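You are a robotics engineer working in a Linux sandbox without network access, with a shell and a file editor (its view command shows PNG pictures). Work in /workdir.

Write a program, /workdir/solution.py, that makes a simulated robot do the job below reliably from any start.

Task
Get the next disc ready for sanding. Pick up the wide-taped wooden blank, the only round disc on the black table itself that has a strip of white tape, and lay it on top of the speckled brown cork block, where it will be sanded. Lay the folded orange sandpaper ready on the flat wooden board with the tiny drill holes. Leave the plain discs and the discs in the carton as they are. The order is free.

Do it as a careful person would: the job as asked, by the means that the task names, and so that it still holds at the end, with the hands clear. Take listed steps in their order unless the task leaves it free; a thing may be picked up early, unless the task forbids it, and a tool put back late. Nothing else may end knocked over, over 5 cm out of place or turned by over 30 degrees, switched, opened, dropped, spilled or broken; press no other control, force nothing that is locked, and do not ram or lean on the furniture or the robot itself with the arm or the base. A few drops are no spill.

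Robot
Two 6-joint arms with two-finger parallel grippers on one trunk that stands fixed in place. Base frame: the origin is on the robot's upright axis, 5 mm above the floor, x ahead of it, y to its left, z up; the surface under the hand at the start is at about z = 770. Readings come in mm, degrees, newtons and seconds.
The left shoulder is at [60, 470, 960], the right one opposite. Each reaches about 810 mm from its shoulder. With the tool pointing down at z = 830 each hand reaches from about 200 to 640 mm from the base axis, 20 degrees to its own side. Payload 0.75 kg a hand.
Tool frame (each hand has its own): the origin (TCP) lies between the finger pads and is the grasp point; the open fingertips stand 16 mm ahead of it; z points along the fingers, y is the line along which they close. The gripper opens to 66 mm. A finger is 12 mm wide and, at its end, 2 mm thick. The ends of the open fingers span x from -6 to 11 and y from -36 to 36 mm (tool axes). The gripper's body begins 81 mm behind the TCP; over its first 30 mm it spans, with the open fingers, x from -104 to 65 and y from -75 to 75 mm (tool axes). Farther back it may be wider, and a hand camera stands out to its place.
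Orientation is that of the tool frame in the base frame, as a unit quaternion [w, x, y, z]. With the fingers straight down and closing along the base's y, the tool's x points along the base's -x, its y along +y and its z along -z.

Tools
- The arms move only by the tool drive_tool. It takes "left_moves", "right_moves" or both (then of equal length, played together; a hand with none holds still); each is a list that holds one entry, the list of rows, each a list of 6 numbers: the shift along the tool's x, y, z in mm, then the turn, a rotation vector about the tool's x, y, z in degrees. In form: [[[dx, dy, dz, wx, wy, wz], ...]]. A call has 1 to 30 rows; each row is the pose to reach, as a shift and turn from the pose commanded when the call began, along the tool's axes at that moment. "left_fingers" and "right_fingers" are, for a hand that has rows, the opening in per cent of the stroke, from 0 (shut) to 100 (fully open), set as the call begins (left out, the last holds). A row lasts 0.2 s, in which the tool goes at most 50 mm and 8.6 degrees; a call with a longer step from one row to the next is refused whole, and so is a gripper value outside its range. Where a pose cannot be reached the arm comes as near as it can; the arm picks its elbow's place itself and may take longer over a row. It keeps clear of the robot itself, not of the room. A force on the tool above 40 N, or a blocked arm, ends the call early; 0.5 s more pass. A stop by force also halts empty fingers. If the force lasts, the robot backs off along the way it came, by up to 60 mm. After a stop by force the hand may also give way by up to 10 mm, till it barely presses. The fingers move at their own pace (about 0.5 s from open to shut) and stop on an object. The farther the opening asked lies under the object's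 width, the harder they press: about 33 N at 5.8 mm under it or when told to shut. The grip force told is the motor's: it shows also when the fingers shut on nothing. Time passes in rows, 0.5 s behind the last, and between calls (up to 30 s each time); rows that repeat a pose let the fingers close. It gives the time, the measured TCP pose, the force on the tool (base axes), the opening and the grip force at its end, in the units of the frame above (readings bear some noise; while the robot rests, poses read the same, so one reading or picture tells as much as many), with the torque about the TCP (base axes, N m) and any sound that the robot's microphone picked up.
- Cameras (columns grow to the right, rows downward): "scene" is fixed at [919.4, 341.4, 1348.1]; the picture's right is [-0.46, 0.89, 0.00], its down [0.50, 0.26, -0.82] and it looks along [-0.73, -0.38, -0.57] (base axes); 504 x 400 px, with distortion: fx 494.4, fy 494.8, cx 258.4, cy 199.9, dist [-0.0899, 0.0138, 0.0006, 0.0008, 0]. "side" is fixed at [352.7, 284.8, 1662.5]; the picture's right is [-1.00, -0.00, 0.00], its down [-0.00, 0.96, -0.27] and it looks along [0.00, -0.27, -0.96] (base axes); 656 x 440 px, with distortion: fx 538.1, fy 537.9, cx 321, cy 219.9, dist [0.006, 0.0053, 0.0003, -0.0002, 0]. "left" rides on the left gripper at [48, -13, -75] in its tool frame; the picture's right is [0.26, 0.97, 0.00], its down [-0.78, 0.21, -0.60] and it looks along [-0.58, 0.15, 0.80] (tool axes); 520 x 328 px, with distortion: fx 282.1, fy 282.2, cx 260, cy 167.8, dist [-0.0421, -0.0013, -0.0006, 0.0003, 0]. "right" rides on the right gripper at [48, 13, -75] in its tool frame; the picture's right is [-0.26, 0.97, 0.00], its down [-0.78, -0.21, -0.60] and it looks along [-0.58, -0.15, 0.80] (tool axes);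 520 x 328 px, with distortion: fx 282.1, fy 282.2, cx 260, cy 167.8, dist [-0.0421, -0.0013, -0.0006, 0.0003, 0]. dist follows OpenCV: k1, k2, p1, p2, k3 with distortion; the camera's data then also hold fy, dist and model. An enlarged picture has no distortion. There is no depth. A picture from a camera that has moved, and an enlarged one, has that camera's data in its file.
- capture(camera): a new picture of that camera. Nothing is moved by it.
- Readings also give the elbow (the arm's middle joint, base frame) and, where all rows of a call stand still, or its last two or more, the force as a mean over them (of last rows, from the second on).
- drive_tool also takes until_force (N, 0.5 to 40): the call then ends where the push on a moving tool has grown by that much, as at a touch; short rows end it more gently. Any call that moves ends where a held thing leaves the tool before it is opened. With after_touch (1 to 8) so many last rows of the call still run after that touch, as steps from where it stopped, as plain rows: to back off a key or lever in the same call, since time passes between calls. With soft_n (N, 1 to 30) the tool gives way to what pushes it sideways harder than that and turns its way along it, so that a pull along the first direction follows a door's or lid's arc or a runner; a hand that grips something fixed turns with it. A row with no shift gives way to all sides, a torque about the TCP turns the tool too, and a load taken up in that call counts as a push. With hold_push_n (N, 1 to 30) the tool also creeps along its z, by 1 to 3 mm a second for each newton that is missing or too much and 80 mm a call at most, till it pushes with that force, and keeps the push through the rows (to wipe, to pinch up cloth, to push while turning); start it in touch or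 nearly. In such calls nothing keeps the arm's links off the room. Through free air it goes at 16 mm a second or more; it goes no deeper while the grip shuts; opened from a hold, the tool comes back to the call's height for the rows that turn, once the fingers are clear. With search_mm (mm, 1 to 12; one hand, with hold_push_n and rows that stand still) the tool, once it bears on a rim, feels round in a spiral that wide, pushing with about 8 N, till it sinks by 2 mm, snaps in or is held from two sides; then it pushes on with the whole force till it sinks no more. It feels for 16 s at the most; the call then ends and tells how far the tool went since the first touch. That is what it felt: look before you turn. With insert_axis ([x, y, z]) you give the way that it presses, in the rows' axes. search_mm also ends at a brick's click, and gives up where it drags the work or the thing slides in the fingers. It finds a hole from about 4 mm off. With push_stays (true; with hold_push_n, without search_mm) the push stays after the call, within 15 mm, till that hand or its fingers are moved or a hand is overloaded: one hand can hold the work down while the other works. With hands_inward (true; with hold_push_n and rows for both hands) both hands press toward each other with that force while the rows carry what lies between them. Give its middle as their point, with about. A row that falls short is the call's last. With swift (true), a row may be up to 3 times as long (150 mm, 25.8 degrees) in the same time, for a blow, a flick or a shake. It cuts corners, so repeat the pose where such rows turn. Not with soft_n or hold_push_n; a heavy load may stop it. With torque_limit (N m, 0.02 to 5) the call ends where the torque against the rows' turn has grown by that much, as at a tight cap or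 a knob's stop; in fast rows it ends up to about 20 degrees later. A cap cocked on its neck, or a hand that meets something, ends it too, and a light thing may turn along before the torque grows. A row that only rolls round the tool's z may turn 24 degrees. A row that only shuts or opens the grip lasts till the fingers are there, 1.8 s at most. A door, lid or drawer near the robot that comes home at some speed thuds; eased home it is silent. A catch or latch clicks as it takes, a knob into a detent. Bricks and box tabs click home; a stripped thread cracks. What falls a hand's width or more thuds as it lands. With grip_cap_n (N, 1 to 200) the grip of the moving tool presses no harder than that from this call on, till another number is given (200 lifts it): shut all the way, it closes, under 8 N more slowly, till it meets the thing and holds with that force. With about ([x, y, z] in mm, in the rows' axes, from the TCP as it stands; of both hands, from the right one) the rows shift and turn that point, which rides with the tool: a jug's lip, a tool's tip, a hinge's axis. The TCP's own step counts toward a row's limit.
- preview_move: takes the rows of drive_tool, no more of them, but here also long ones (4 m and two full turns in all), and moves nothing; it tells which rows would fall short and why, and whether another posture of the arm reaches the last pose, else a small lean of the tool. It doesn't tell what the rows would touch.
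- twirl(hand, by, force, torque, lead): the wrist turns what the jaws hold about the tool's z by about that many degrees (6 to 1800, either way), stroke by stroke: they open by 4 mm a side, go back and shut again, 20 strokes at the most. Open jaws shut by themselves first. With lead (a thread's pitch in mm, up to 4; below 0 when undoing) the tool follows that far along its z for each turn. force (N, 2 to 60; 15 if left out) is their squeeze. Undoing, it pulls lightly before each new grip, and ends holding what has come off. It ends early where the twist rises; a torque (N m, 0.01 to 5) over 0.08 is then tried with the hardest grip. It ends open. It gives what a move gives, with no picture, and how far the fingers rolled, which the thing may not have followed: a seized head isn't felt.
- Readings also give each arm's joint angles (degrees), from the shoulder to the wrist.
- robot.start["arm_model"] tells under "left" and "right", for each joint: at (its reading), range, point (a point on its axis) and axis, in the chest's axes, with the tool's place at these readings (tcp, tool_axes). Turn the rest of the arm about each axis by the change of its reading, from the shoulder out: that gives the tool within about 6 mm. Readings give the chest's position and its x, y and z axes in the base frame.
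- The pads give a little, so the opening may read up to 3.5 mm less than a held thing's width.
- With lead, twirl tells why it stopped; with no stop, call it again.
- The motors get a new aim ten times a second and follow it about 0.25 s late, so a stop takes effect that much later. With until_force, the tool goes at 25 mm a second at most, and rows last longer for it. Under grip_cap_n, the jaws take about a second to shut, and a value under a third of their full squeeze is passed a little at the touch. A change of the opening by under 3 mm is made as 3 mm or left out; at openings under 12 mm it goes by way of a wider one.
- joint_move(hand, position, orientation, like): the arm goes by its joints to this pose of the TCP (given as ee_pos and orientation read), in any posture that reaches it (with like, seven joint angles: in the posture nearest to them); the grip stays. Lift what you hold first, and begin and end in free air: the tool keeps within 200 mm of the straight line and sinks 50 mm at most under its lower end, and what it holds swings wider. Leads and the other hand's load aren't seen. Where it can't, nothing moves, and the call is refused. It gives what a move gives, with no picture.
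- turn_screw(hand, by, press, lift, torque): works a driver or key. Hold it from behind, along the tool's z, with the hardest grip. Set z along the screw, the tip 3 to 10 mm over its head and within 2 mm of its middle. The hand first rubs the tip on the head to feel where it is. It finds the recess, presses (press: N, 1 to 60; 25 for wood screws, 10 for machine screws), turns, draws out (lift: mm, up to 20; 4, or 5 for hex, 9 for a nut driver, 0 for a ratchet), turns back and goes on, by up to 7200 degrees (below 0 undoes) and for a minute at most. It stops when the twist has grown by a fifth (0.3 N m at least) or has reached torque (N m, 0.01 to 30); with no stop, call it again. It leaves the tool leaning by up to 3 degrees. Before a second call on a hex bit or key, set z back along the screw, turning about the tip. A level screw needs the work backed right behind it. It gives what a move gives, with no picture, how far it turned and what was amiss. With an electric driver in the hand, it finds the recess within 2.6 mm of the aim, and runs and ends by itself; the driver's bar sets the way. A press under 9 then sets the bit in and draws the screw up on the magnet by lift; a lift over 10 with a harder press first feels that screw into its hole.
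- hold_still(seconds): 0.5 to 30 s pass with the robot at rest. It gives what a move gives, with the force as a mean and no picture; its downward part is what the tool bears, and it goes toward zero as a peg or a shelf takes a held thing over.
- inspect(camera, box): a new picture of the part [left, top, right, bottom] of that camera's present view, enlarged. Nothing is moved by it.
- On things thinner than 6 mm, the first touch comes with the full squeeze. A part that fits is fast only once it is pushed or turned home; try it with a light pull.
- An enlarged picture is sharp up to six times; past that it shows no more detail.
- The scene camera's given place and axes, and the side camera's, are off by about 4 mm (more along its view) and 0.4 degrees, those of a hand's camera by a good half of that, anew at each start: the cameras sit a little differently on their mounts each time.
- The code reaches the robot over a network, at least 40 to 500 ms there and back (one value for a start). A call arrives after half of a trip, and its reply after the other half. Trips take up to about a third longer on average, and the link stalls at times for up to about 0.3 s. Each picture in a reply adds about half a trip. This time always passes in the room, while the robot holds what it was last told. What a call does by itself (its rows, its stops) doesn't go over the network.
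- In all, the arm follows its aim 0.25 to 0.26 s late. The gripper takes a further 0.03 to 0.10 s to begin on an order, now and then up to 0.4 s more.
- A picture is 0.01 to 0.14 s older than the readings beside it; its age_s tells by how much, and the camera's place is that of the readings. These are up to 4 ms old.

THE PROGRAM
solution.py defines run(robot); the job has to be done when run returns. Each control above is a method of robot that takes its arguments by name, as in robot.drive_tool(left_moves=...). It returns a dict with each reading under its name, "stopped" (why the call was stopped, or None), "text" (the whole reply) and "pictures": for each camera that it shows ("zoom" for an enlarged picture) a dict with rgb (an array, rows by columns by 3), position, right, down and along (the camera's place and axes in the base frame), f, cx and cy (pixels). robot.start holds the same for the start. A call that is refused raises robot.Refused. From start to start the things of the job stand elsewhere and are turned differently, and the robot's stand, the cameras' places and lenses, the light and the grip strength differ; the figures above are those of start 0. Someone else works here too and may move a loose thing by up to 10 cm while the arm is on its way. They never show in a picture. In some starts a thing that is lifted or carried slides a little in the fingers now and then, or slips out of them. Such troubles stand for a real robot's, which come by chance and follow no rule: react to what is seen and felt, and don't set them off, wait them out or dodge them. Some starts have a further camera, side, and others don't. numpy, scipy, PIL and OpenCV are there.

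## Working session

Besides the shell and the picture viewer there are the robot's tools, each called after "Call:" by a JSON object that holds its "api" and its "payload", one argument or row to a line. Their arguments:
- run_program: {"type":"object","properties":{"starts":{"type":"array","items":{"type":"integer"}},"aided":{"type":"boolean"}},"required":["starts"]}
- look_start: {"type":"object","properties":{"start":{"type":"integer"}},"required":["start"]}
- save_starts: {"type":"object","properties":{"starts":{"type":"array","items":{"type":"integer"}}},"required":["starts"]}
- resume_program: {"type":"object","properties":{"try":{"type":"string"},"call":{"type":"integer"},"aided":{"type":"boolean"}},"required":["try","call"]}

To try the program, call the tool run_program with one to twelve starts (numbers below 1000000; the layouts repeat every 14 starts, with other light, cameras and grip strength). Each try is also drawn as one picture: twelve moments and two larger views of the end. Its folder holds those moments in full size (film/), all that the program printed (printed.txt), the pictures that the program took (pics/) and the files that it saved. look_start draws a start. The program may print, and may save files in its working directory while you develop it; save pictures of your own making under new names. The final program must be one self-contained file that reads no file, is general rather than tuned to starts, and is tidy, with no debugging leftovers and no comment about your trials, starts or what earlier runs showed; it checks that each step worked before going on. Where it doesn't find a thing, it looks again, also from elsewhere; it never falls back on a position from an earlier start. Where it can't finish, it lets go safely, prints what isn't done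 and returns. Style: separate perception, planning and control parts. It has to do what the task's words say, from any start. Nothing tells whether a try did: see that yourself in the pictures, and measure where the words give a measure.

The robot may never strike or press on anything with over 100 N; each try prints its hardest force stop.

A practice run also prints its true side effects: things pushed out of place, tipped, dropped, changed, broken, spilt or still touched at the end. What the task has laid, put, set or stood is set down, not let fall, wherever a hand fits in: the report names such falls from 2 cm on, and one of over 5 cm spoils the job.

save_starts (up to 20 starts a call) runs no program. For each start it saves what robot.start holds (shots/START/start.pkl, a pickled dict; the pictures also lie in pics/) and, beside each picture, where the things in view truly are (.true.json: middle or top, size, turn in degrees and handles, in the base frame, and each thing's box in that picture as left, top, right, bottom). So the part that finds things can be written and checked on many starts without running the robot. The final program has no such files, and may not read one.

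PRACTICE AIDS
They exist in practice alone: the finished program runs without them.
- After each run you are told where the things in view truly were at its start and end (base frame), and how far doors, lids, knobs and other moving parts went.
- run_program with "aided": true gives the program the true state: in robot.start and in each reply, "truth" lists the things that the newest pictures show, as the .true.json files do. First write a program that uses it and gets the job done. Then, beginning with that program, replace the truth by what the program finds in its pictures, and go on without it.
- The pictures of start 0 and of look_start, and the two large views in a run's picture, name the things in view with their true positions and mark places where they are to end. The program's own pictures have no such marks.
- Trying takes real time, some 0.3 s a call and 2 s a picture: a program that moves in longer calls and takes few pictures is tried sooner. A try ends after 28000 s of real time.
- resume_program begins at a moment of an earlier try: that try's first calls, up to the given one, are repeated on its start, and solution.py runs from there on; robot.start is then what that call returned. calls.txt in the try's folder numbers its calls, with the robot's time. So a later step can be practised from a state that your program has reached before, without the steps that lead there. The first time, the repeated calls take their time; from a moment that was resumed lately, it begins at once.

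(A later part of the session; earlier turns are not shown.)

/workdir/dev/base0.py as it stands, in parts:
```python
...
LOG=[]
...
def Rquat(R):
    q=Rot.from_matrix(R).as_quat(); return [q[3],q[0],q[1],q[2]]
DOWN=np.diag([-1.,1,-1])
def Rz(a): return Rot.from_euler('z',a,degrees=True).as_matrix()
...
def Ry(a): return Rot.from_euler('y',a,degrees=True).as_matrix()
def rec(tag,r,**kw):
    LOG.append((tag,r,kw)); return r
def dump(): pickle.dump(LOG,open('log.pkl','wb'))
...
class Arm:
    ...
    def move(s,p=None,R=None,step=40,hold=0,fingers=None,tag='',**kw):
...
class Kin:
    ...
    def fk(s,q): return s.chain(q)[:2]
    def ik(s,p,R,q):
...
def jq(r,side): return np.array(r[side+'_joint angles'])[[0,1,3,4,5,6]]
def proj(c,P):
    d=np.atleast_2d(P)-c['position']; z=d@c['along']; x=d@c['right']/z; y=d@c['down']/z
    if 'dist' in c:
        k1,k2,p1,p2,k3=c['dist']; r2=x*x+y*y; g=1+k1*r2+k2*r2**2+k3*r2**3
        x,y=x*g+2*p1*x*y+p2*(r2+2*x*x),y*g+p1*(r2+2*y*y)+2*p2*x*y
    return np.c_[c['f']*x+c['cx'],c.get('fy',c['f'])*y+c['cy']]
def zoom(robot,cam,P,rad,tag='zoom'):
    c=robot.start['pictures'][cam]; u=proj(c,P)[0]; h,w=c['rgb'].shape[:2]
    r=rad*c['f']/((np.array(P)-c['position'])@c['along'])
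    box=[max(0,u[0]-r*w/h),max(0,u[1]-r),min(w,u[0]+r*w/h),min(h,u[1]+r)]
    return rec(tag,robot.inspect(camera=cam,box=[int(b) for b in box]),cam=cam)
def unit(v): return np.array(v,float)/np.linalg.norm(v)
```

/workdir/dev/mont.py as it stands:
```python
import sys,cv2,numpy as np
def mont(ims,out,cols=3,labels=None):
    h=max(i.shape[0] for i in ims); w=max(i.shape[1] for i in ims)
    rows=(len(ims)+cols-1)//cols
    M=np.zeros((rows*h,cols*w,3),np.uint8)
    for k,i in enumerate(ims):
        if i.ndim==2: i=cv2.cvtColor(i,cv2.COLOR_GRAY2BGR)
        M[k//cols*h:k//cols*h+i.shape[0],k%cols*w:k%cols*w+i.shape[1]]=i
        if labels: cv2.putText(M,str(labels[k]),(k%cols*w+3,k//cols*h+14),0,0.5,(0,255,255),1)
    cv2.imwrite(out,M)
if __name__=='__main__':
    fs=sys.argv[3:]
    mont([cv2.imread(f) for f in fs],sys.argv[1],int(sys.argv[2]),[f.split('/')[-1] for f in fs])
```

View /workdir/dev/m.png

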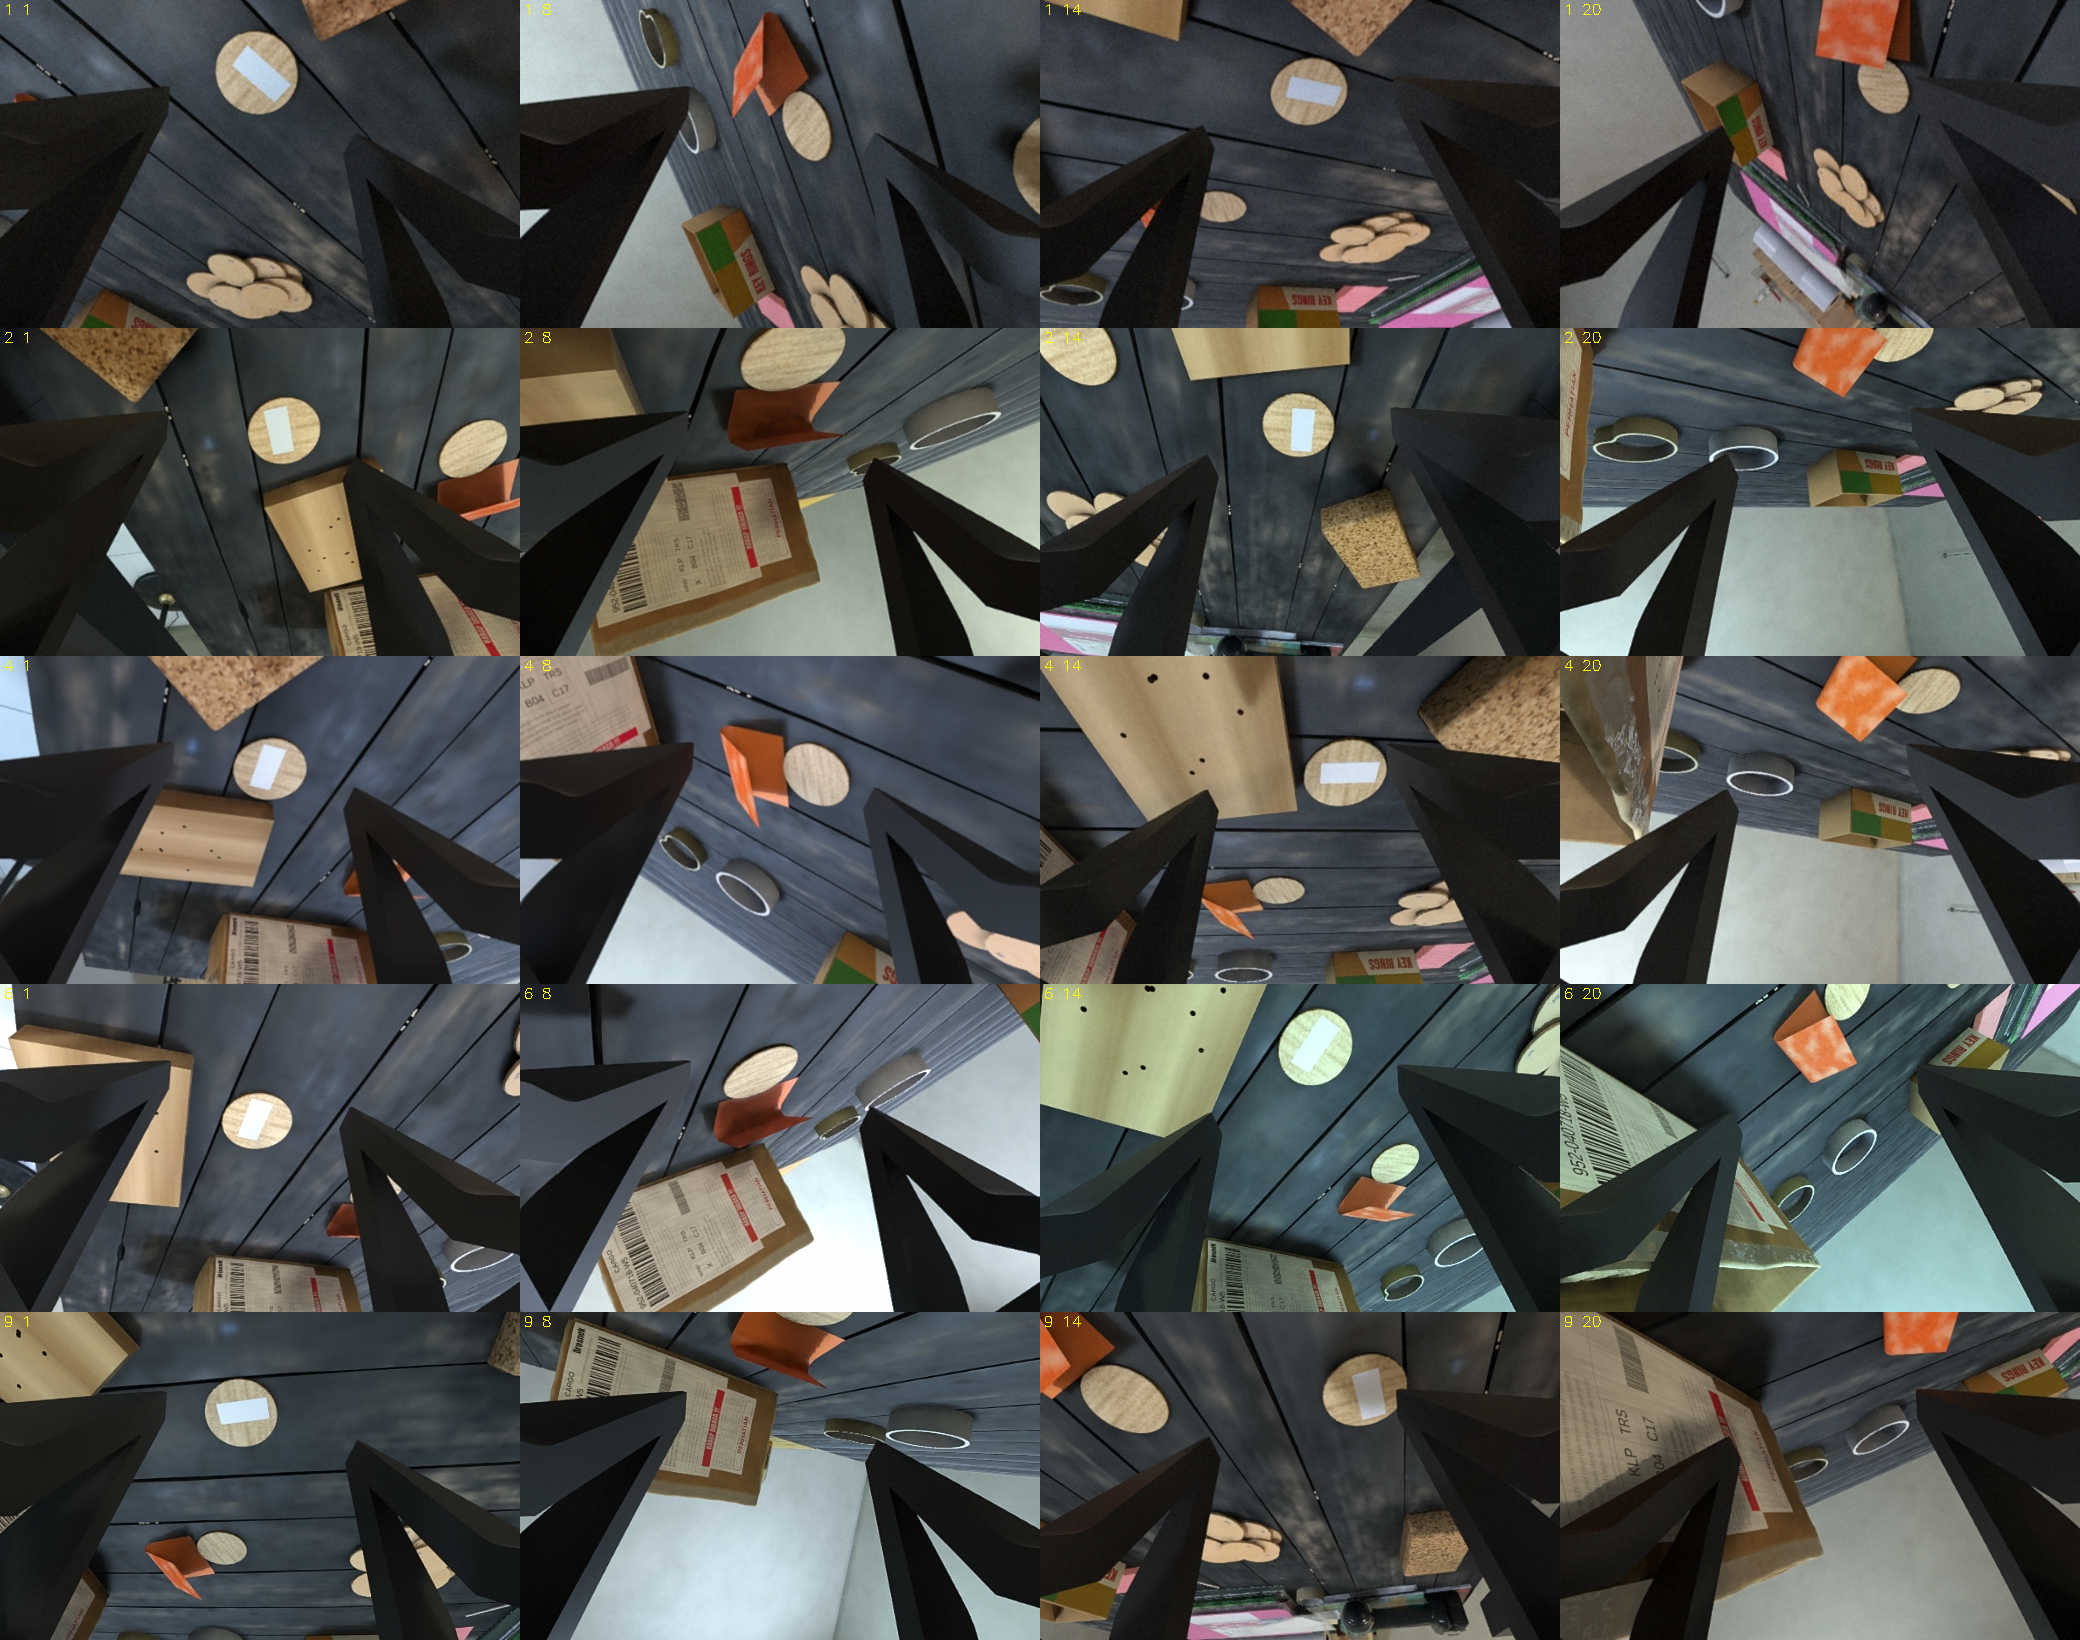

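View /workdir/dev/m2.png

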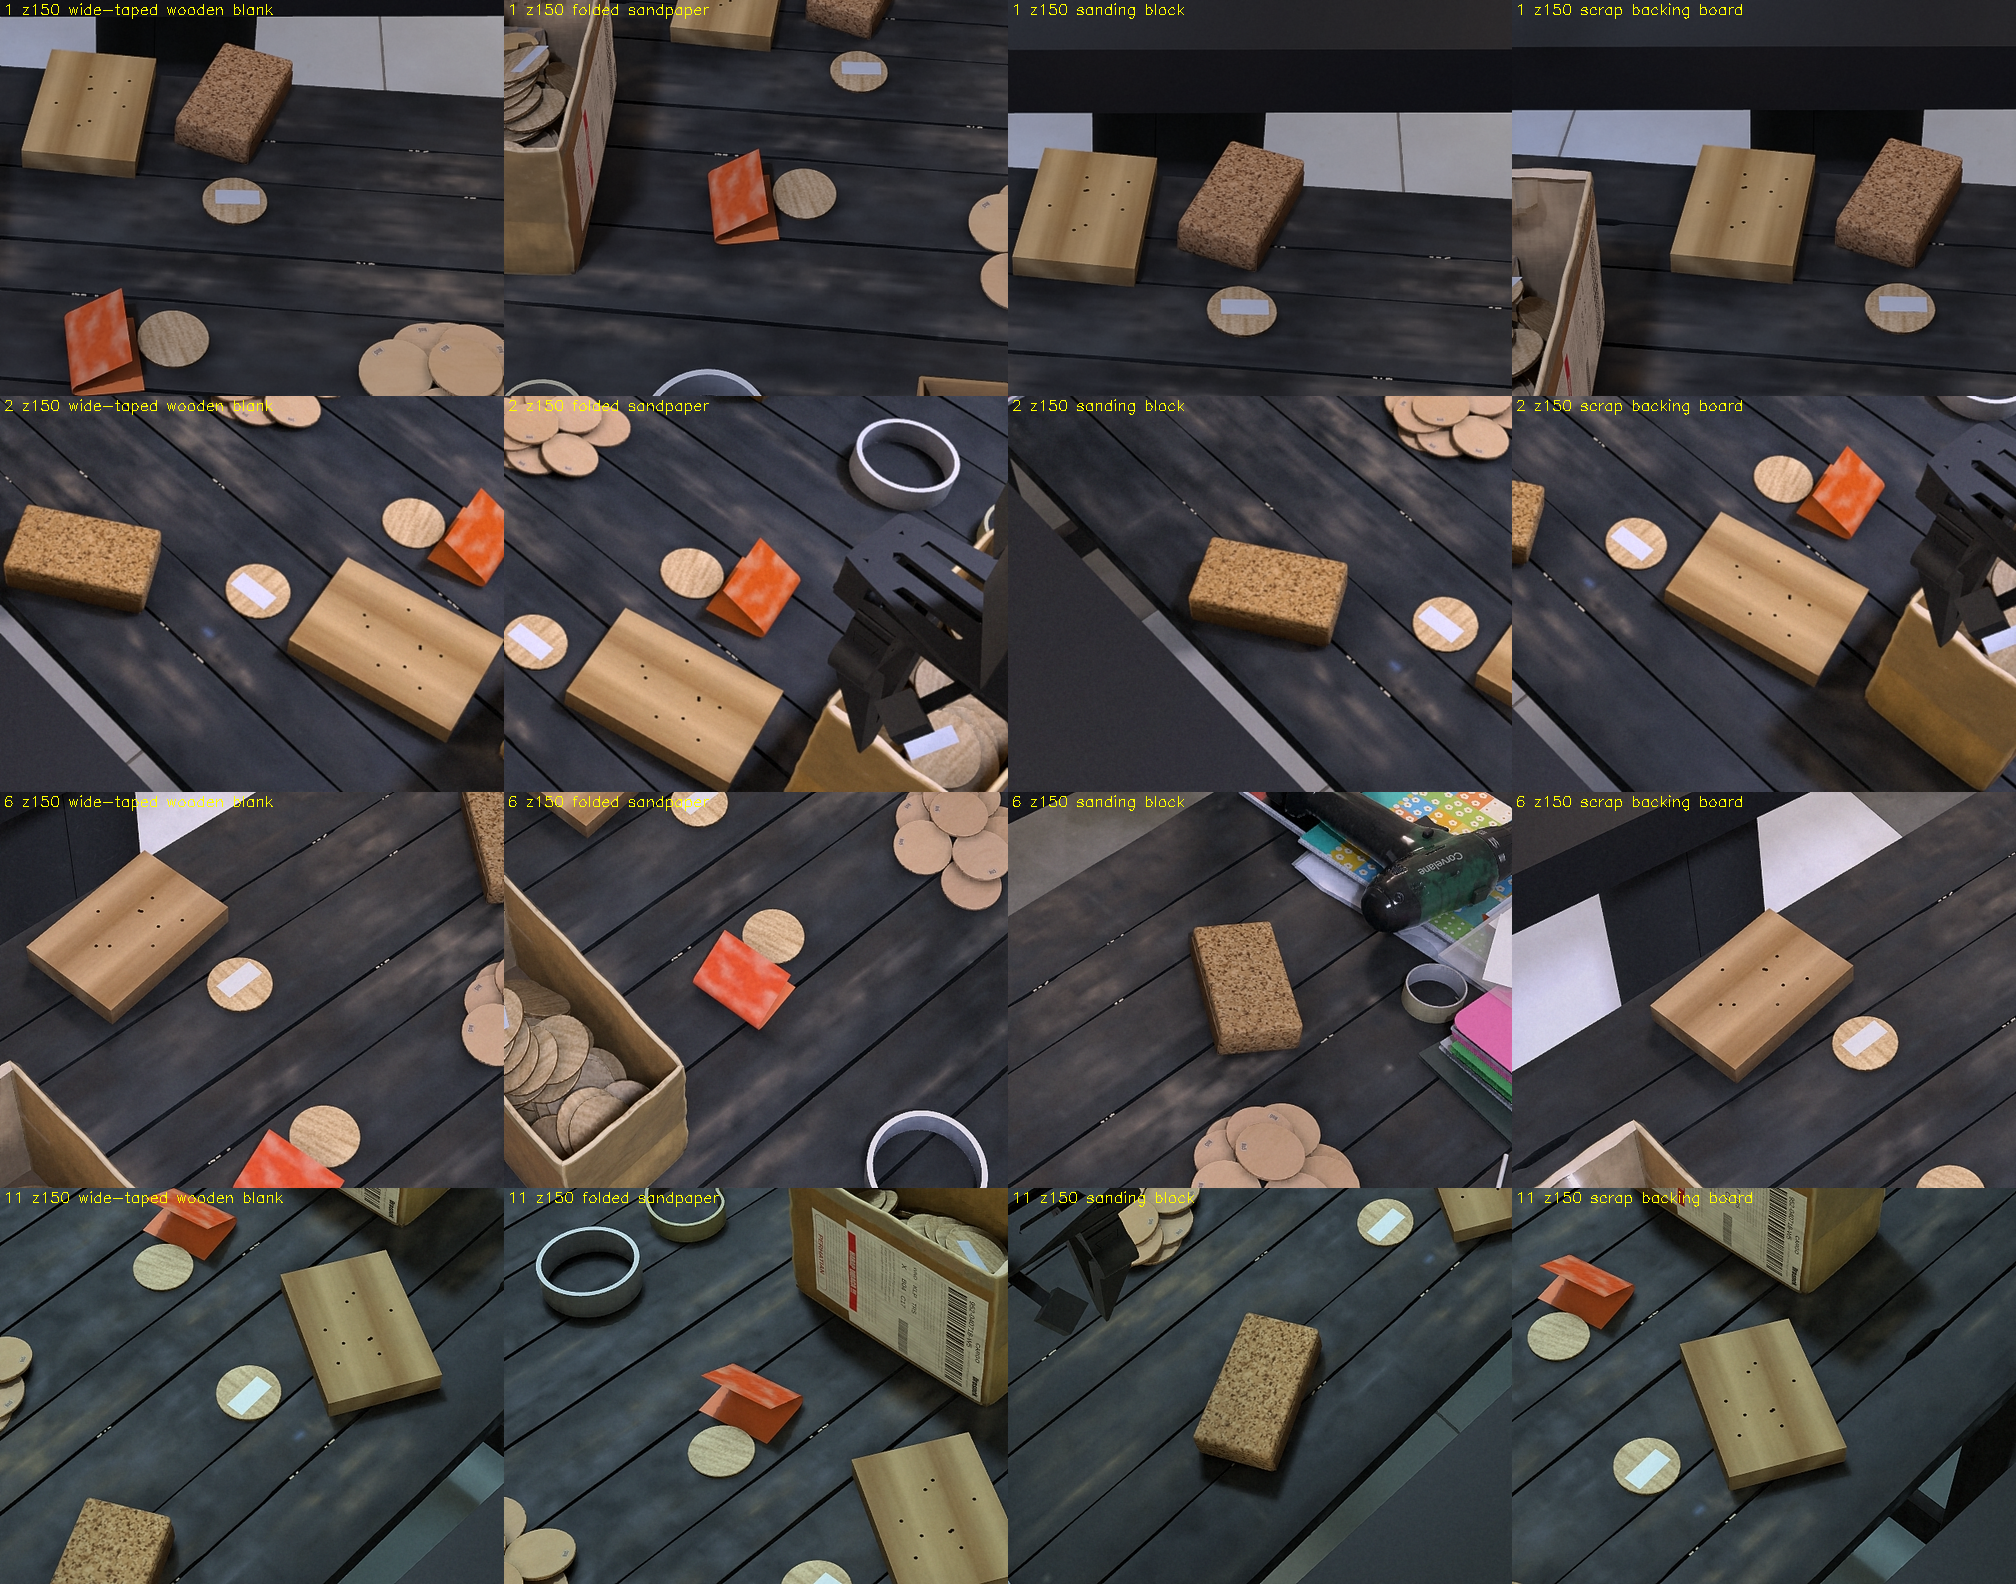

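```bash
cd /workdir/dev; cat > t1.py <<'E'
from base0 import *
import cv2,json
from mont import mont
from scipy.signal import find_peaks
from scipy.ndimage import gaussian_filter1d
ims=[]
for s in [0,1,4,6,9,10]:
    d=pickle.load(open(f'../shots/{s}/start.pkl','rb'))
    T=json.load(open(f'../shots/{s}/pics/000_side.true.json'))['things']; t=T[0]; z=t['foot_top_z'][0]
    for cam in('side','scene'):
        c=d['pictures'][cam]
        X,Y=np.meshgrid(np.arange(150,900,1.5),np.arange(-500,500,1.5),indexing='ij')
        u=proj(c,np.c_[X.ravel(),Y.ravel(),np.full(X.size,z)]).astype(np.float32).reshape(*X.shape,2)-0.5
        o=cv2.remap(c['rgb'][:,:,::-1],u[...,0],u[...,1],cv2.INTER_CUBIC)
        if cam=='side': ims.append(o)
        g=np.log(cv2.cvtColor(o,cv2.COLOR_BGR2GRAY).astype(np.float32)+10)
        bh=cv2.morphologyEx(g,cv2.MORPH_BLACKHAT,np.ones((7,1)))
        best=None
        for a in np.arange(-10,10,.1):
            v=(X-t['centre'][0])*np.cos(np.radians(a))+(Y-t['centre'][1])*np.sin(np.radians(a))
            h=np.bincount((v.ravel()+500).astype(int),np.minimum(bh,.5).ravel(),1200)/(np.bincount((v.ravel()+500).astype(int),None,1200)+100)
            h=gaussian_filter1d(h,1)
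            if best is None or (h**2).sum()>best[0]: best=((h**2).sum(),a,h)
        pk=find_peaks(best[2],prominence=.03,distance=20)[0]-500
        print(s,cam,round(best[1],1),t['yaw']+90,pk,np.diff(pk))
mont(ims,'m.png',3)
E
python3 t1.py; grep -h -o '"name": "open carton"[^}]*' ../shots/*/pics/*.true.json | head -3; python3 - <<'E'
import pickle,glob
seen={}
for f in ['../runs/003_start0/log.pkl','../runs/004_start0/log.pkl','../runs/004_start11/log.pkl']:
    for t,r,kw in pickle.load(open(f,'rb'))[:60]:
        for x in r['truth']:
            if x['name'] not in seen and 'centre' in x: seen[x['name']]=x; print(f[8:19],x)
E
```

```text
0 side -2.2 -2.0 [-148  -76  -25   53  104  183  259  337  414  466] [72 51 78 51 79 76 78 77 52]
0 scene -2.5 -2.0 [-233 -151  -80  -29   50  102  182  259] [82 71 51 79 52 80 77]
1 side -6.1 -6.0 [-197 -148  -73  -23   55  106  185  261  339  416  467] [49 75 50 78 51 79 76 78 77 51]
1 scene -5.8 -6.0 [-135  -68  -18   59  109  189  264  342] [67 50 77 50 80 75 78]
4 side 5.6 6.0 [-233 -155  -79  -28   49  101  180  256  333  410  462] [78 76 51 77 52 79 76 77 77 52]
4 scene 5.6 6.0 [-209 -136  -68  -19   57  106  184  258] [73 68 49 76 49 78 74]
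6 side 4.4 5.0 [-280 -148  -76  -25   53  104  183  260  337  414  466] [132  72  51  78  51  79  77  77  77  52]
6 scene 4.7 5.0 [-156  -86  -35   43   94  173  249  327  403  455] [70 51 78 51 79 76 78 76 52]
9 side 0.3 0.0 [-152  -76  -25   52  103  146  183  218  259  337  414  466  544] [76 51 77 51 43 37 35 41 78 77 52 78]
9 scene 0.5 0.0 [-174 -135  -65  -14   63  114  193  269] [39 70 51 77 51 79 76]
10 side -5.1 -5.0 [-201 -144  -69  -19   59  111  190  267  345  423  475] [57 75 50 78 52 79 77 78 78 52]
10 scene -5.1 -5.0 [-150  -80  -30   48   99  178  253] [70 50 78 51 79 75]
003_start0/ {'name': 'wide-taped wooden blank', 'centre': [384.0, 13.0, 771.0], 'size': [50.0, 50.0, 3.0], 'yaw': -92.0, 'tilt': 0, 'foot_top_z': [770.0, 773.0]}
003_start0/ {'name': 'sanding block', 'centre': [403.0, 264.0, 785.0], 'size': [110.0, 62.0, 30.0], 'yaw': -33.0, 'tilt': 0, 'foot_top_z': [770.0, 800.0]}
003_start0/ {'name': 'folded sandpaper', 'centre': [540.0, -79.0, 780.0], 'corners': [[576.0, -96.0, 774.0], [567.0, -48.0, 770.0], [504.0, -59.0, 770.0], [513.0, -107.0, 774.0]], 'top_z': 801.0, 'own_corners': [[504.0, -59.0, 770.0], [506.0, -67.0, 801.0], [569.0, -56.0, 801.0], [567.0, -48.0, 770.0]], 'lies_open': 0.53}
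003_start0/ {'name': 'scrap backing board', 'centre': [406.0, -96.0, 779.0], 'size': [130.0, 90.0, 18.0], 'yaw': 73.0, 'tilt': 0, 'foot_top_z': [770.0, 788.0]}
003_start0/ {'name': 'white tape strip', 'centre': [468.0, -251.0, 851.0], 'size': [36.0, 12.0, 0.0], 'yaw': -24.0, 'tilt': 22, 'foot_top_z': [847.0, 854.0]}
003_start0/ {'name': 'narrow-taped wooden blank', 'centre': [471.0, -259.0, 847.0], 'size': [50.0, 50.0, 3.0], 'yaw': -90.0, 'tilt': 22, 'foot_top_z': [833.0, 861.0]}
003_start0/ {'name': 'wooden key fob', 'centre': [435.0, -273.0, 835.0], 'size': [42.0, 20.0, 8.0], 'yaw': -75.0, 'tilt': 0, 'foot_top_z': [831.0, 839.0]}
003_start0/ {'name': 'wooden blank', 'centre': [477.0, -270.0, 841.0], 'size': [50.0, 50.0, 3.0], 'yaw': -52.0, 'tilt': 22, 'foot_top_z': [828.0, 855.0]}
003_start0/ {'name': 'shrink-wrapped fob pack', 'centre': [429.0, -273.0, 802.0], 'size': [41.0, 43.0, 57.0], 'yaw': -90.0, 'tilt': 0, 'foot_top_z': [774.0, 831.0]}
003_start0/ {'name': 'open carton', 'centre': [506.0, -247.0, 837.0], 'size': [102.0, 206.0, 134.0], 'yaw': -90.0, 'tilt': 0, 'foot_top_z': [770.0, 904.0]}
003_start0/ {'name': 'sanded wooden disc', 'centre': [547.0, 121.0, 776.0], 'size': [50.0, 50.0, 3.0], 'yaw': -93.0, 'tilt': 11, 'foot_top_z': [768.0, 784.0]}
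004_start0/ {'name': 'drill battery', 'centre': [305.0, 497.0, 806.0], 'size': [97.0, 56.0, 30.0], 'yaw': -92.0, 'tilt': 91, 'foot_top_z': [777.0, 834.0]}
004_start0/ {'name': 'cordless drill', 'centre': [397.0, 463.0, 809.0], 'size': [160.0, 59.0, 208.0], 'yaw': -92.0, 'tilt': 91, 'foot_top_z': [779.0, 840.0], 'handles': [[382.0, 461.0, 806.0]]}
004_start11 {'name': 'drill trigger', 'centre': [384.0, 506.0, 809.0], 'handles': [[384.0, 515.0, 809.0]], 'moves': 'slides', 'axis': [0.04, -1.0, 0.0], 'now': -0.0, 'shut_open': [0.0, 8.0]}
```

View /workdir/dev/m.png

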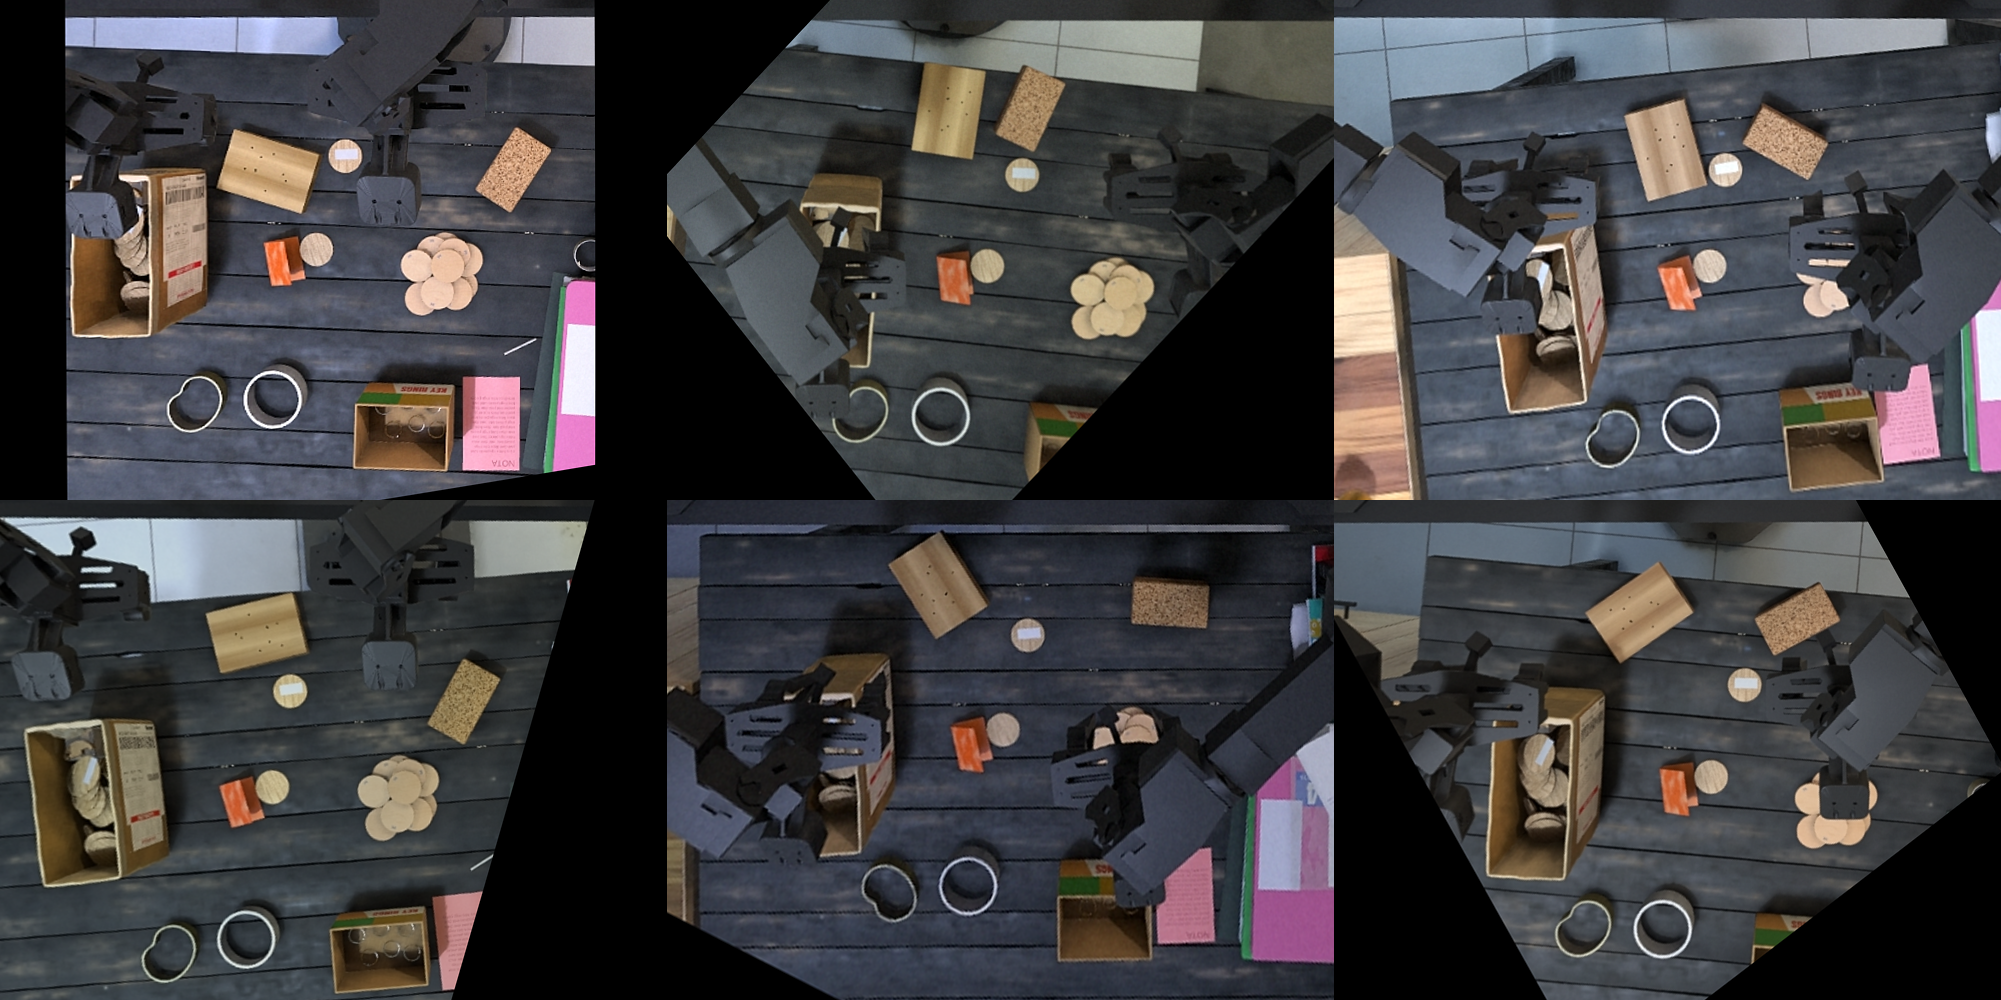

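```bash
cd /workdir; cp dev/base0.py solution.py; cat >> solution.py <<'E'
def run(robot):
    r=robot.start; rec('start',r)
    rng=np.random.default_rng(int(abs(r['left_ee_pos'][0]*10)))
    arms={s:Arm(robot,s) for s in('left','right')}; K={s:Kin(r,s) for s in arms}
    park={'left':[300,330,1060],'right':[300,-330,1060]}
    def jm(s,p,R,tag='jm'):
        A=arms[s]; A.r=robot.joint_move(hand=s,position=[float(x) for x in p],orientation=Rquat(R)); A.p=np.array(p,float); A.R=R
        rec(tag,A.r,side=s,p=A.p,R=R); return A.r
    for s in arms: jm(s,park[s],DOWN)
    c=r['pictures']['scene']
    if c['position'][0]>900 and c['position'][2]<1400:
        p=np.array([330,150,1080.]); v=unit(p-c['position'])
        z=unit(np.cross(v,[0,0,1])); z*=-np.sign(z[1])
        for y in (np.cross(z,v),v):
          for sg in (1,-1):
            R=np.c_[np.cross(sg*y,z),sg*y,z]
            try: jm('left',p+z*80,R,'geo')
            except robot.Refused as e: print(e); continue
            zz=zoom(robot,'scene',p,125,'geo'); LOG[-1][2]['arm']=arms['left'].r
            zz=zoom(robot,'scene',p+z*60,50,'geo'); LOG[-1][2]['arm']=arms['left'].r
            break
        jm('left',[400,200,1200],Ry(-90)@DOWN,'geo')
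        for f in (100,75,50,25,0):
            arms['left'].move(fingers=f,hold=3,tag='geo'); rec('fing',robot.capture(camera='left'),arm=arms['left'].r)
        jm('left',park['left'],DOWN)
    import io,contextlib
    for s,A in arms.items():
        sh=np.array([60,470 if s=='left' else -470,960.])
        for tilt in (5,45):
          for rad in (430,540):
            az=-50 if s=='left' else 58
            R=Rz(az)@Ry(-tilt)@DOWN@Rz(rng.uniform(-80,80))
            p=sh+Rz(az)@[rad+200*np.sin(np.radians(tilt)),0,0]; p[2]=930 if s=='left' else 985
            with contextlib.redirect_stdout(io.StringIO()):
                A.move(p,R,tag='pose',hold=2,step=25); q0=K[s].ik(p,R,jq(A.r,s))
                for k in range(9):
                    q2=q0+rng.uniform(-4,4,6)*[.4,1,.7,.7,.7,.7]; p2,R2=K[s].fk(q2)
                    A.move(p2,R2,tag='wiggle',hold=2,step=10)
            if any('out of reach' in k for k in A.r) or A.r['stopped']: print('BAD')
        jm(s,park[s],DOWN)
    dump()
E
```

```text
(no output)
```

Call:
{"api": "run_program", "payload": {
  "starts": [0,1,2,3]
}}

```text
start 0: the program ran to its end; ended at 189 s after 102 calls; force stops 0; side effects: none; picture: runs/005_start0/film.png
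truly, at the start (base frame, mm): wide-taped wooden blank middle [384.0, 13.0, 771.0], turned -92.0 degrees; sanding block middle [403.0, 264.0, 785.0], turned -33.0 degrees; folded sandpaper middle [540.0, -79.0, 780.0], its own corners [[504.0, -59.0, 770.0], [506.0, -67.0, 801.0], [569.0, -56.0, 801.0], [567.0, -48.0, 770.0]], 53% lying open; scrap backing board top [406.0, -96.0, 788.0], turned 73.0 degrees; scrap backing board middle [406.0, -96.0, 779.0], turned 73.0 degrees; white tape strip middle [468.0, -251.0, 851.0], turned -24.0 degrees; narrow-taped wooden blank middle [471.0, -259.0, 847.0], turned -90.0 degrees; wooden key fob middle [435.0, -273.0, 835.0], turned -75.0 degrees; white tape strip middle [381.0, 15.0, 773.0], turned -88.0 degrees; wooden blank middle [477.0, -270.0, 841.0], turned -52.0 degrees; wooden blank middle [486.0, -264.0, 842.0], turned -19.0 degrees; wooden blank middle [517.0, -238.0, 845.0], turned 118.0 degrees; wooden blank middle [498.0, -251.0, 830.0], turned -33.0 degrees; shrink-wrapped fob pack middle [429.0, -273.0, 802.0], turned -90.0 degrees; wooden blank middle [498.0, -266.0, 841.0], turned 46.0 degrees; wooden blank middle [509.0, -258.0, 843.0], turned -15.0 degrees
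truly, at the end (base frame, mm): wide-taped wooden blank middle [384.0, 13.0, 771.0], turned -92.0 degrees; sanding block middle [403.0, 264.0, 785.0], turned -33.0 degrees; folded sandpaper middle [540.0, -79.0, 780.0], its own corners [[504.0, -59.0, 770.0], [506.0, -67.0, 801.0], [569.0, -56.0, 801.0], [567.0, -48.0, 770.0]], 53% lying open; scrap backing board top [406.0, -96.0, 788.0], turned 73.0 degrees; wooden key fob middle [435.0, -273.0, 835.0], turned -75.0 degrees; white tape strip middle [468.0, -251.0, 851.0], turned -24.0 degrees; narrow-taped wooden blank middle [471.0, -259.0, 847.0], turned -90.0 degrees; wooden blank middle [477.0, -270.0, 841.0], turned -52.0 degrees; wooden blank middle [486.0, -264.0, 842.0], turned -19.0 degrees; shrink-wrapped fob pack middle [429.0, -273.0, 802.0], turned -90.0 degrees; wooden blank middle [498.0, -266.0, 841.0], turned 46.0 degrees; wooden blank middle [470.0, -273.0, 812.0], turned 118.0 degrees; wooden blank middle [509.0, -258.0, 843.0], turned -15.0 degrees; drill battery middle [305.0, 497.0, 806.0], turned -92.0 degrees; cordless drill middle [397.0, 463.0, 809.0], turned -92.0 degrees; wooden blank middle [498.0, -251.0, 830.0], turned -33.0 degrees
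truly, parts that move: drill direction switch slides from -3 (shut) to 3 (open) mm: 3 at the start, 3 to 3 on the way, 3 at the end
geo left t 16.3 cmd [ 400.  200. 1200.] err [  3.5  -5.3 -18.5] rerr [ 2.43  1.13 -0.  ] F [3.0, -0.4, -8.5] M [0.07, 0.02, -0.42] w 65.9 0.2 stop None []
geo left t 18.1 cmd [ 400.  200. 1200.] err [  3.2  -5.  -18.4] rerr [ 2.19  1.38 -0.08] F [1.2, 0.4, -8.6] M [0.03, -0.06, -0.22] w 49.9 0.0 stop None []
geo left t 20.0 cmd [ 400.  200. 1200.] err [  2.8  -4.5 -17.8] rerr [2.03 1.62 0.24] F [-1.0, -0.8, -8.4] M [0.02, -0.1, 0.1] w 33.0 0.1 stop None []
geo left t 21.9 cmd [ 400.  200. 1200.] err [  2.6  -4.6 -17.7] rerr [2.03 1.62 0.08] F [2.0, 0.3, -6.4] M [-0.07, 0.2, -0.37] w 17.0 0.1 stop None []
geo left t 23.7 cmd [ 400.  200. 1200.] err [  2.6  -4.6 -17.6] rerr [1.94 1.62 0.16] F [0.4, -0.3, -6.3] M [-0.09, 0.13, -0.18] w 0.0 26.3 stop None []

start 1: the program ran to its end; ended at 182 s after 84 calls; force stops 0; side effects: none; picture: runs/005_start1/film.png
truly, at the start (base frame, mm): wide-taped wooden blank middle [409.0, 27.0, 767.0], turned -96.0 degrees; sanding block middle [306.0, 34.0, 781.0], turned -25.0 degrees; folded sandpaper middle [559.0, -75.0, 776.0], its own corners [[524.0, -52.0, 766.0], [525.0, -61.0, 797.0], [589.0, -54.0, 797.0], [588.0, -45.0, 766.0]], 53% lying open; scrap backing board top [311.0, -84.0, 784.0], turned -9.0 degrees; white tape strip middle [475.0, -241.0, 847.0], turned -28.0 degrees; narrow-taped wooden blank middle [478.0, -249.0, 843.0], turned -93.0 degrees; wooden key fob middle [441.0, -261.0, 830.0], turned -79.0 degrees; wooden blank middle [483.0, -261.0, 837.0], turned -56.0 degrees; wooden blank middle [492.0, -256.0, 838.0], turned -23.0 degrees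; wooden blank middle [505.0, -258.0, 837.0], turned 42.0 degrees; wooden blank middle [516.0, -251.0, 839.0], turned -19.0 degrees; wooden blank middle [479.0, -211.0, 820.0], turned 3.0 degrees; wooden blank middle [526.0, -231.0, 841.0], turned 114.0 degrees; wooden blank middle [506.0, -243.0, 826.0], turned -37.0 degrees; wooden blank middle [467.0, -210.0, 811.0], turned 90.0 degrees; wooden blank middle [515.0, -256.0, 830.0], turned 81.0 degrees
truly, at the end (base frame, mm): wide-taped wooden blank middle [409.0, 27.0, 767.0], turned -96.0 degrees; sanding block middle [306.0, 34.0, 781.0], turned -25.0 degrees; folded sandpaper middle [559.0, -75.0, 776.0], its own corners [[524.0, -52.0, 766.0], [525.0, -61.0, 797.0], [589.0, -54.0, 797.0], [588.0, -45.0, 766.0]], 53% lying open; scrap backing board top [311.0, -84.0, 784.0], turned -9.0 degrees; wooden key fob middle [441.0, -261.0, 830.0], turned -79.0 degrees; white tape strip middle [475.0, -241.0, 847.0], turned -28.0 degrees; narrow-taped wooden blank middle [478.0, -249.0, 843.0], turned -93.0 degrees; wooden blank middle [483.0, -261.0, 837.0], turned -56.0 degrees; shrink-wrapped fob pack middle [435.0, -261.0, 798.0], turned -93.0 degrees; wooden blank middle [492.0, -256.0, 838.0], turned -23.0 degrees; wooden blank middle [505.0, -258.0, 837.0], turned 42.0 degrees; wooden blank middle [476.0, -263.0, 808.0], turned 115.0 degrees; wooden blank middle [516.0, -251.0, 839.0], turned -19.0 degrees; wooden blank middle [479.0, -211.0, 820.0], turned 3.0 degrees; wooden blank middle [515.0, -256.0, 830.0], turned 81.0 degrees; wooden blank middle [467.0, -210.0, 811.0], turned 90.0 degrees

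start 2: the program ran to its end; ended at 159 s after 84 calls; force stops 0; side effects: none; picture: runs/005_start2/film.png
truly, at the start (base frame, mm): wide-taped wooden blank middle [367.0, -37.0, 777.0], turned -90.0 degrees; sanding block middle [281.0, 70.0, 791.0], turned 124.0 degrees; folded sandpaper middle [526.0, -124.0, 786.0], its own corners [[490.0, -105.0, 776.0], [491.0, -113.0, 807.0], [554.0, -100.0, 807.0], [552.0, -92.0, 776.0]], 53% lying open; scrap backing board top [403.0, -142.0, 794.0], turned 103.0 degrees; white tape strip middle [459.0, -298.0, 856.0], turned -22.0 degrees; narrow-taped wooden blank middle [463.0, -305.0, 853.0], turned -88.0 degrees; wooden key fob middle [428.0, -321.0, 840.0], turned -73.0 degrees; wooden blank middle [469.0, -317.0, 847.0], turned -50.0 degrees; wooden blank middle [478.0, -311.0, 848.0], turned -17.0 degrees; wooden blank middle [460.0, -267.0, 830.0], turned 9.0 degrees; wooden blank middle [509.0, -283.0, 851.0], turned 120.0 degrees; wooden blank middle [491.0, -312.0, 846.0], turned 48.0 degrees; wooden blank middle [448.0, -268.0, 821.0], turned 96.0 degrees; wooden blank middle [501.0, -303.0, 848.0], turned -13.0 degrees; wooden blank middle [490.0, -297.0, 836.0], turned -31.0 degrees; wooden blank middle [500.0, -309.0, 840.0], turned 87.0 degrees
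truly, at the end (base frame, mm): wide-taped wooden blank middle [367.0, -37.0, 777.0], turned -90.0 degrees; sanding block middle [281.0, 70.0, 791.0], turned 124.0 degrees; folded sandpaper middle [526.0, -124.0, 786.0], its own corners [[490.0, -105.0, 776.0], [491.0, -113.0, 807.0], [554.0, -100.0, 807.0], [552.0, -92.0, 776.0]], 53% lying open; scrap backing board top [403.0, -142.0, 794.0], turned 103.0 degrees; wooden key fob middle [428.0, -321.0, 840.0], turned -73.0 degrees; white tape strip middle [459.0, -298.0, 856.0], turned -22.0 degrees; narrow-taped wooden blank middle [463.0, -305.0, 853.0], turned -88.0 degrees; cordless drill middle [364.0, 413.0, 815.0], turned -90.0 degrees; wooden blank middle [469.0, -317.0, 847.0], turned -50.0 degrees; drill battery middle [271.0, 444.0, 811.0], turned -90.0 degrees; wooden blank middle [478.0, -311.0, 848.0], turned -17.0 degrees; shrink-wrapped fob pack middle [422.0, -321.0, 808.0], turned -88.0 degrees; drill direction switch middle [407.0, 420.0, 816.0], slid to 3.0 (shut -3.0, open 3.0); wooden blank middle [491.0, -312.0, 846.0], turned 48.0 degrees; wooden blank middle [460.0, -267.0, 830.0], turned 9.0 degrees; drill trigger middle [394.0, 441.0, 812.0], slid to -0.0 (shut 0.0, open 8.0)
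truly, parts that move: drill direction switch slides from -3 (shut) to 3 (open) mm: 3 at the start, 3 to 3 on the way, 3 at the end; drill trigger slides from 0 (shut) to 8 (open) mm: -0 at the start, -0 to -0 on the way, -0 at the end; drill speed slider slides from 0 (shut) to 10 (open) mm: 0 at the start, 0 to 0 on the way, 0 at the end

start 3: the program ran to its end; ended at 166 s after 84 calls; force stops 0; side effects: none; picture: runs/005_start3/film.png
truly, at the start (base frame, mm): wide-taped wooden blank middle [424.0, -6.0, 782.0], turned -86.0 degrees; sanding block middle [339.0, 106.0, 795.0], turned 118.0 degrees; folded sandpaper middle [589.0, -82.0, 790.0], its own corners [[551.0, -65.0, 781.0], [553.0, -73.0, 812.0], [615.0, -56.0, 812.0], [613.0, -48.0, 781.0]], 53% lying open; scrap backing board top [375.0, -125.0, 798.0], turned 85.0 degrees; scrap backing board middle [375.0, -125.0, 789.0], turned 85.0 degrees; white tape strip middle [534.0, -260.0, 861.0], turned -18.0 degrees; wooden key fob middle [504.0, -285.0, 845.0], turned -69.0 degrees; narrow-taped wooden blank middle [538.0, -267.0, 858.0], turned -84.0 degrees; wooden blank middle [521.0, -231.0, 826.0], turned 100.0 degrees; wooden blank middle [533.0, -229.0, 835.0], turned 13.0 degrees; wooden blank middle [497.0, -236.0, 801.0], turned 87.0 degrees; shrink-wrapped fob pack middle [498.0, -286.0, 813.0], turned -84.0 degrees; wooden blank middle [545.0, -278.0, 852.0], turned -46.0 degrees; wooden blank middle [554.0, -271.0, 852.0], turned -13.0 degrees; white tape strip middle [421.0, -4.0, 784.0], turned -82.0 degrees; wooden blank middle [543.0, -240.0, 823.0], turned 8.0 degrees
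truly, at the end (base frame, mm): wide-taped wooden blank middle [424.0, -6.0, 782.0], turned -86.0 degrees; sanding block middle [339.0, 106.0, 795.0], turned 118.0 degrees; folded sandpaper middle [589.0, -82.0, 790.0], its own corners [[551.0, -65.0, 781.0], [553.0, -73.0, 812.0], [615.0, -56.0, 812.0], [613.0, -48.0, 781.0]], 53% lying open; scrap backing board top [375.0, -125.0, 798.0], turned 85.0 degrees; drill battery middle [296.0, 467.0, 816.0], turned -86.0 degrees; cordless drill middle [392.0, 443.0, 820.0], turned -86.0 degrees; wooden key fob middle [504.0, -285.0, 845.0], turned -69.0 degrees; drill trigger middle [419.0, 473.0, 817.0], slid to -0.0 (shut 0.0, open 8.0); white tape strip middle [534.0, -260.0, 861.0], turned -18.0 degrees; narrow-taped wooden blank middle [538.0, -267.0, 858.0], turned -84.0 degrees; shrink-wrapped fob pack middle [498.0, -286.0, 813.0], turned -84.0 degrees; wooden blank middle [545.0, -278.0, 852.0], turned -46.0 degrees; wooden blank middle [554.0, -271.0, 852.0], turned -13.0 degrees; black cash book cover middle [363.0, 498.0, 788.0], turned to -0.0 degrees (shut 0.0, open 175.0); black cash book middle [364.0, 497.0, 785.0], turned -86.0 degrees; wooden blank middle [521.0, -231.0, 826.0], turned 100.0 degrees
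truly, parts that move: drill trigger slides from 0 (shut) to 8 (open) mm: -0 at the start, -0 to -0 on the way, -0 at the end; black cash book cover turns from 0 (shut) to 175 (open) degrees: -0 at the start, -0 to -0 on the way, -0 at the end
```

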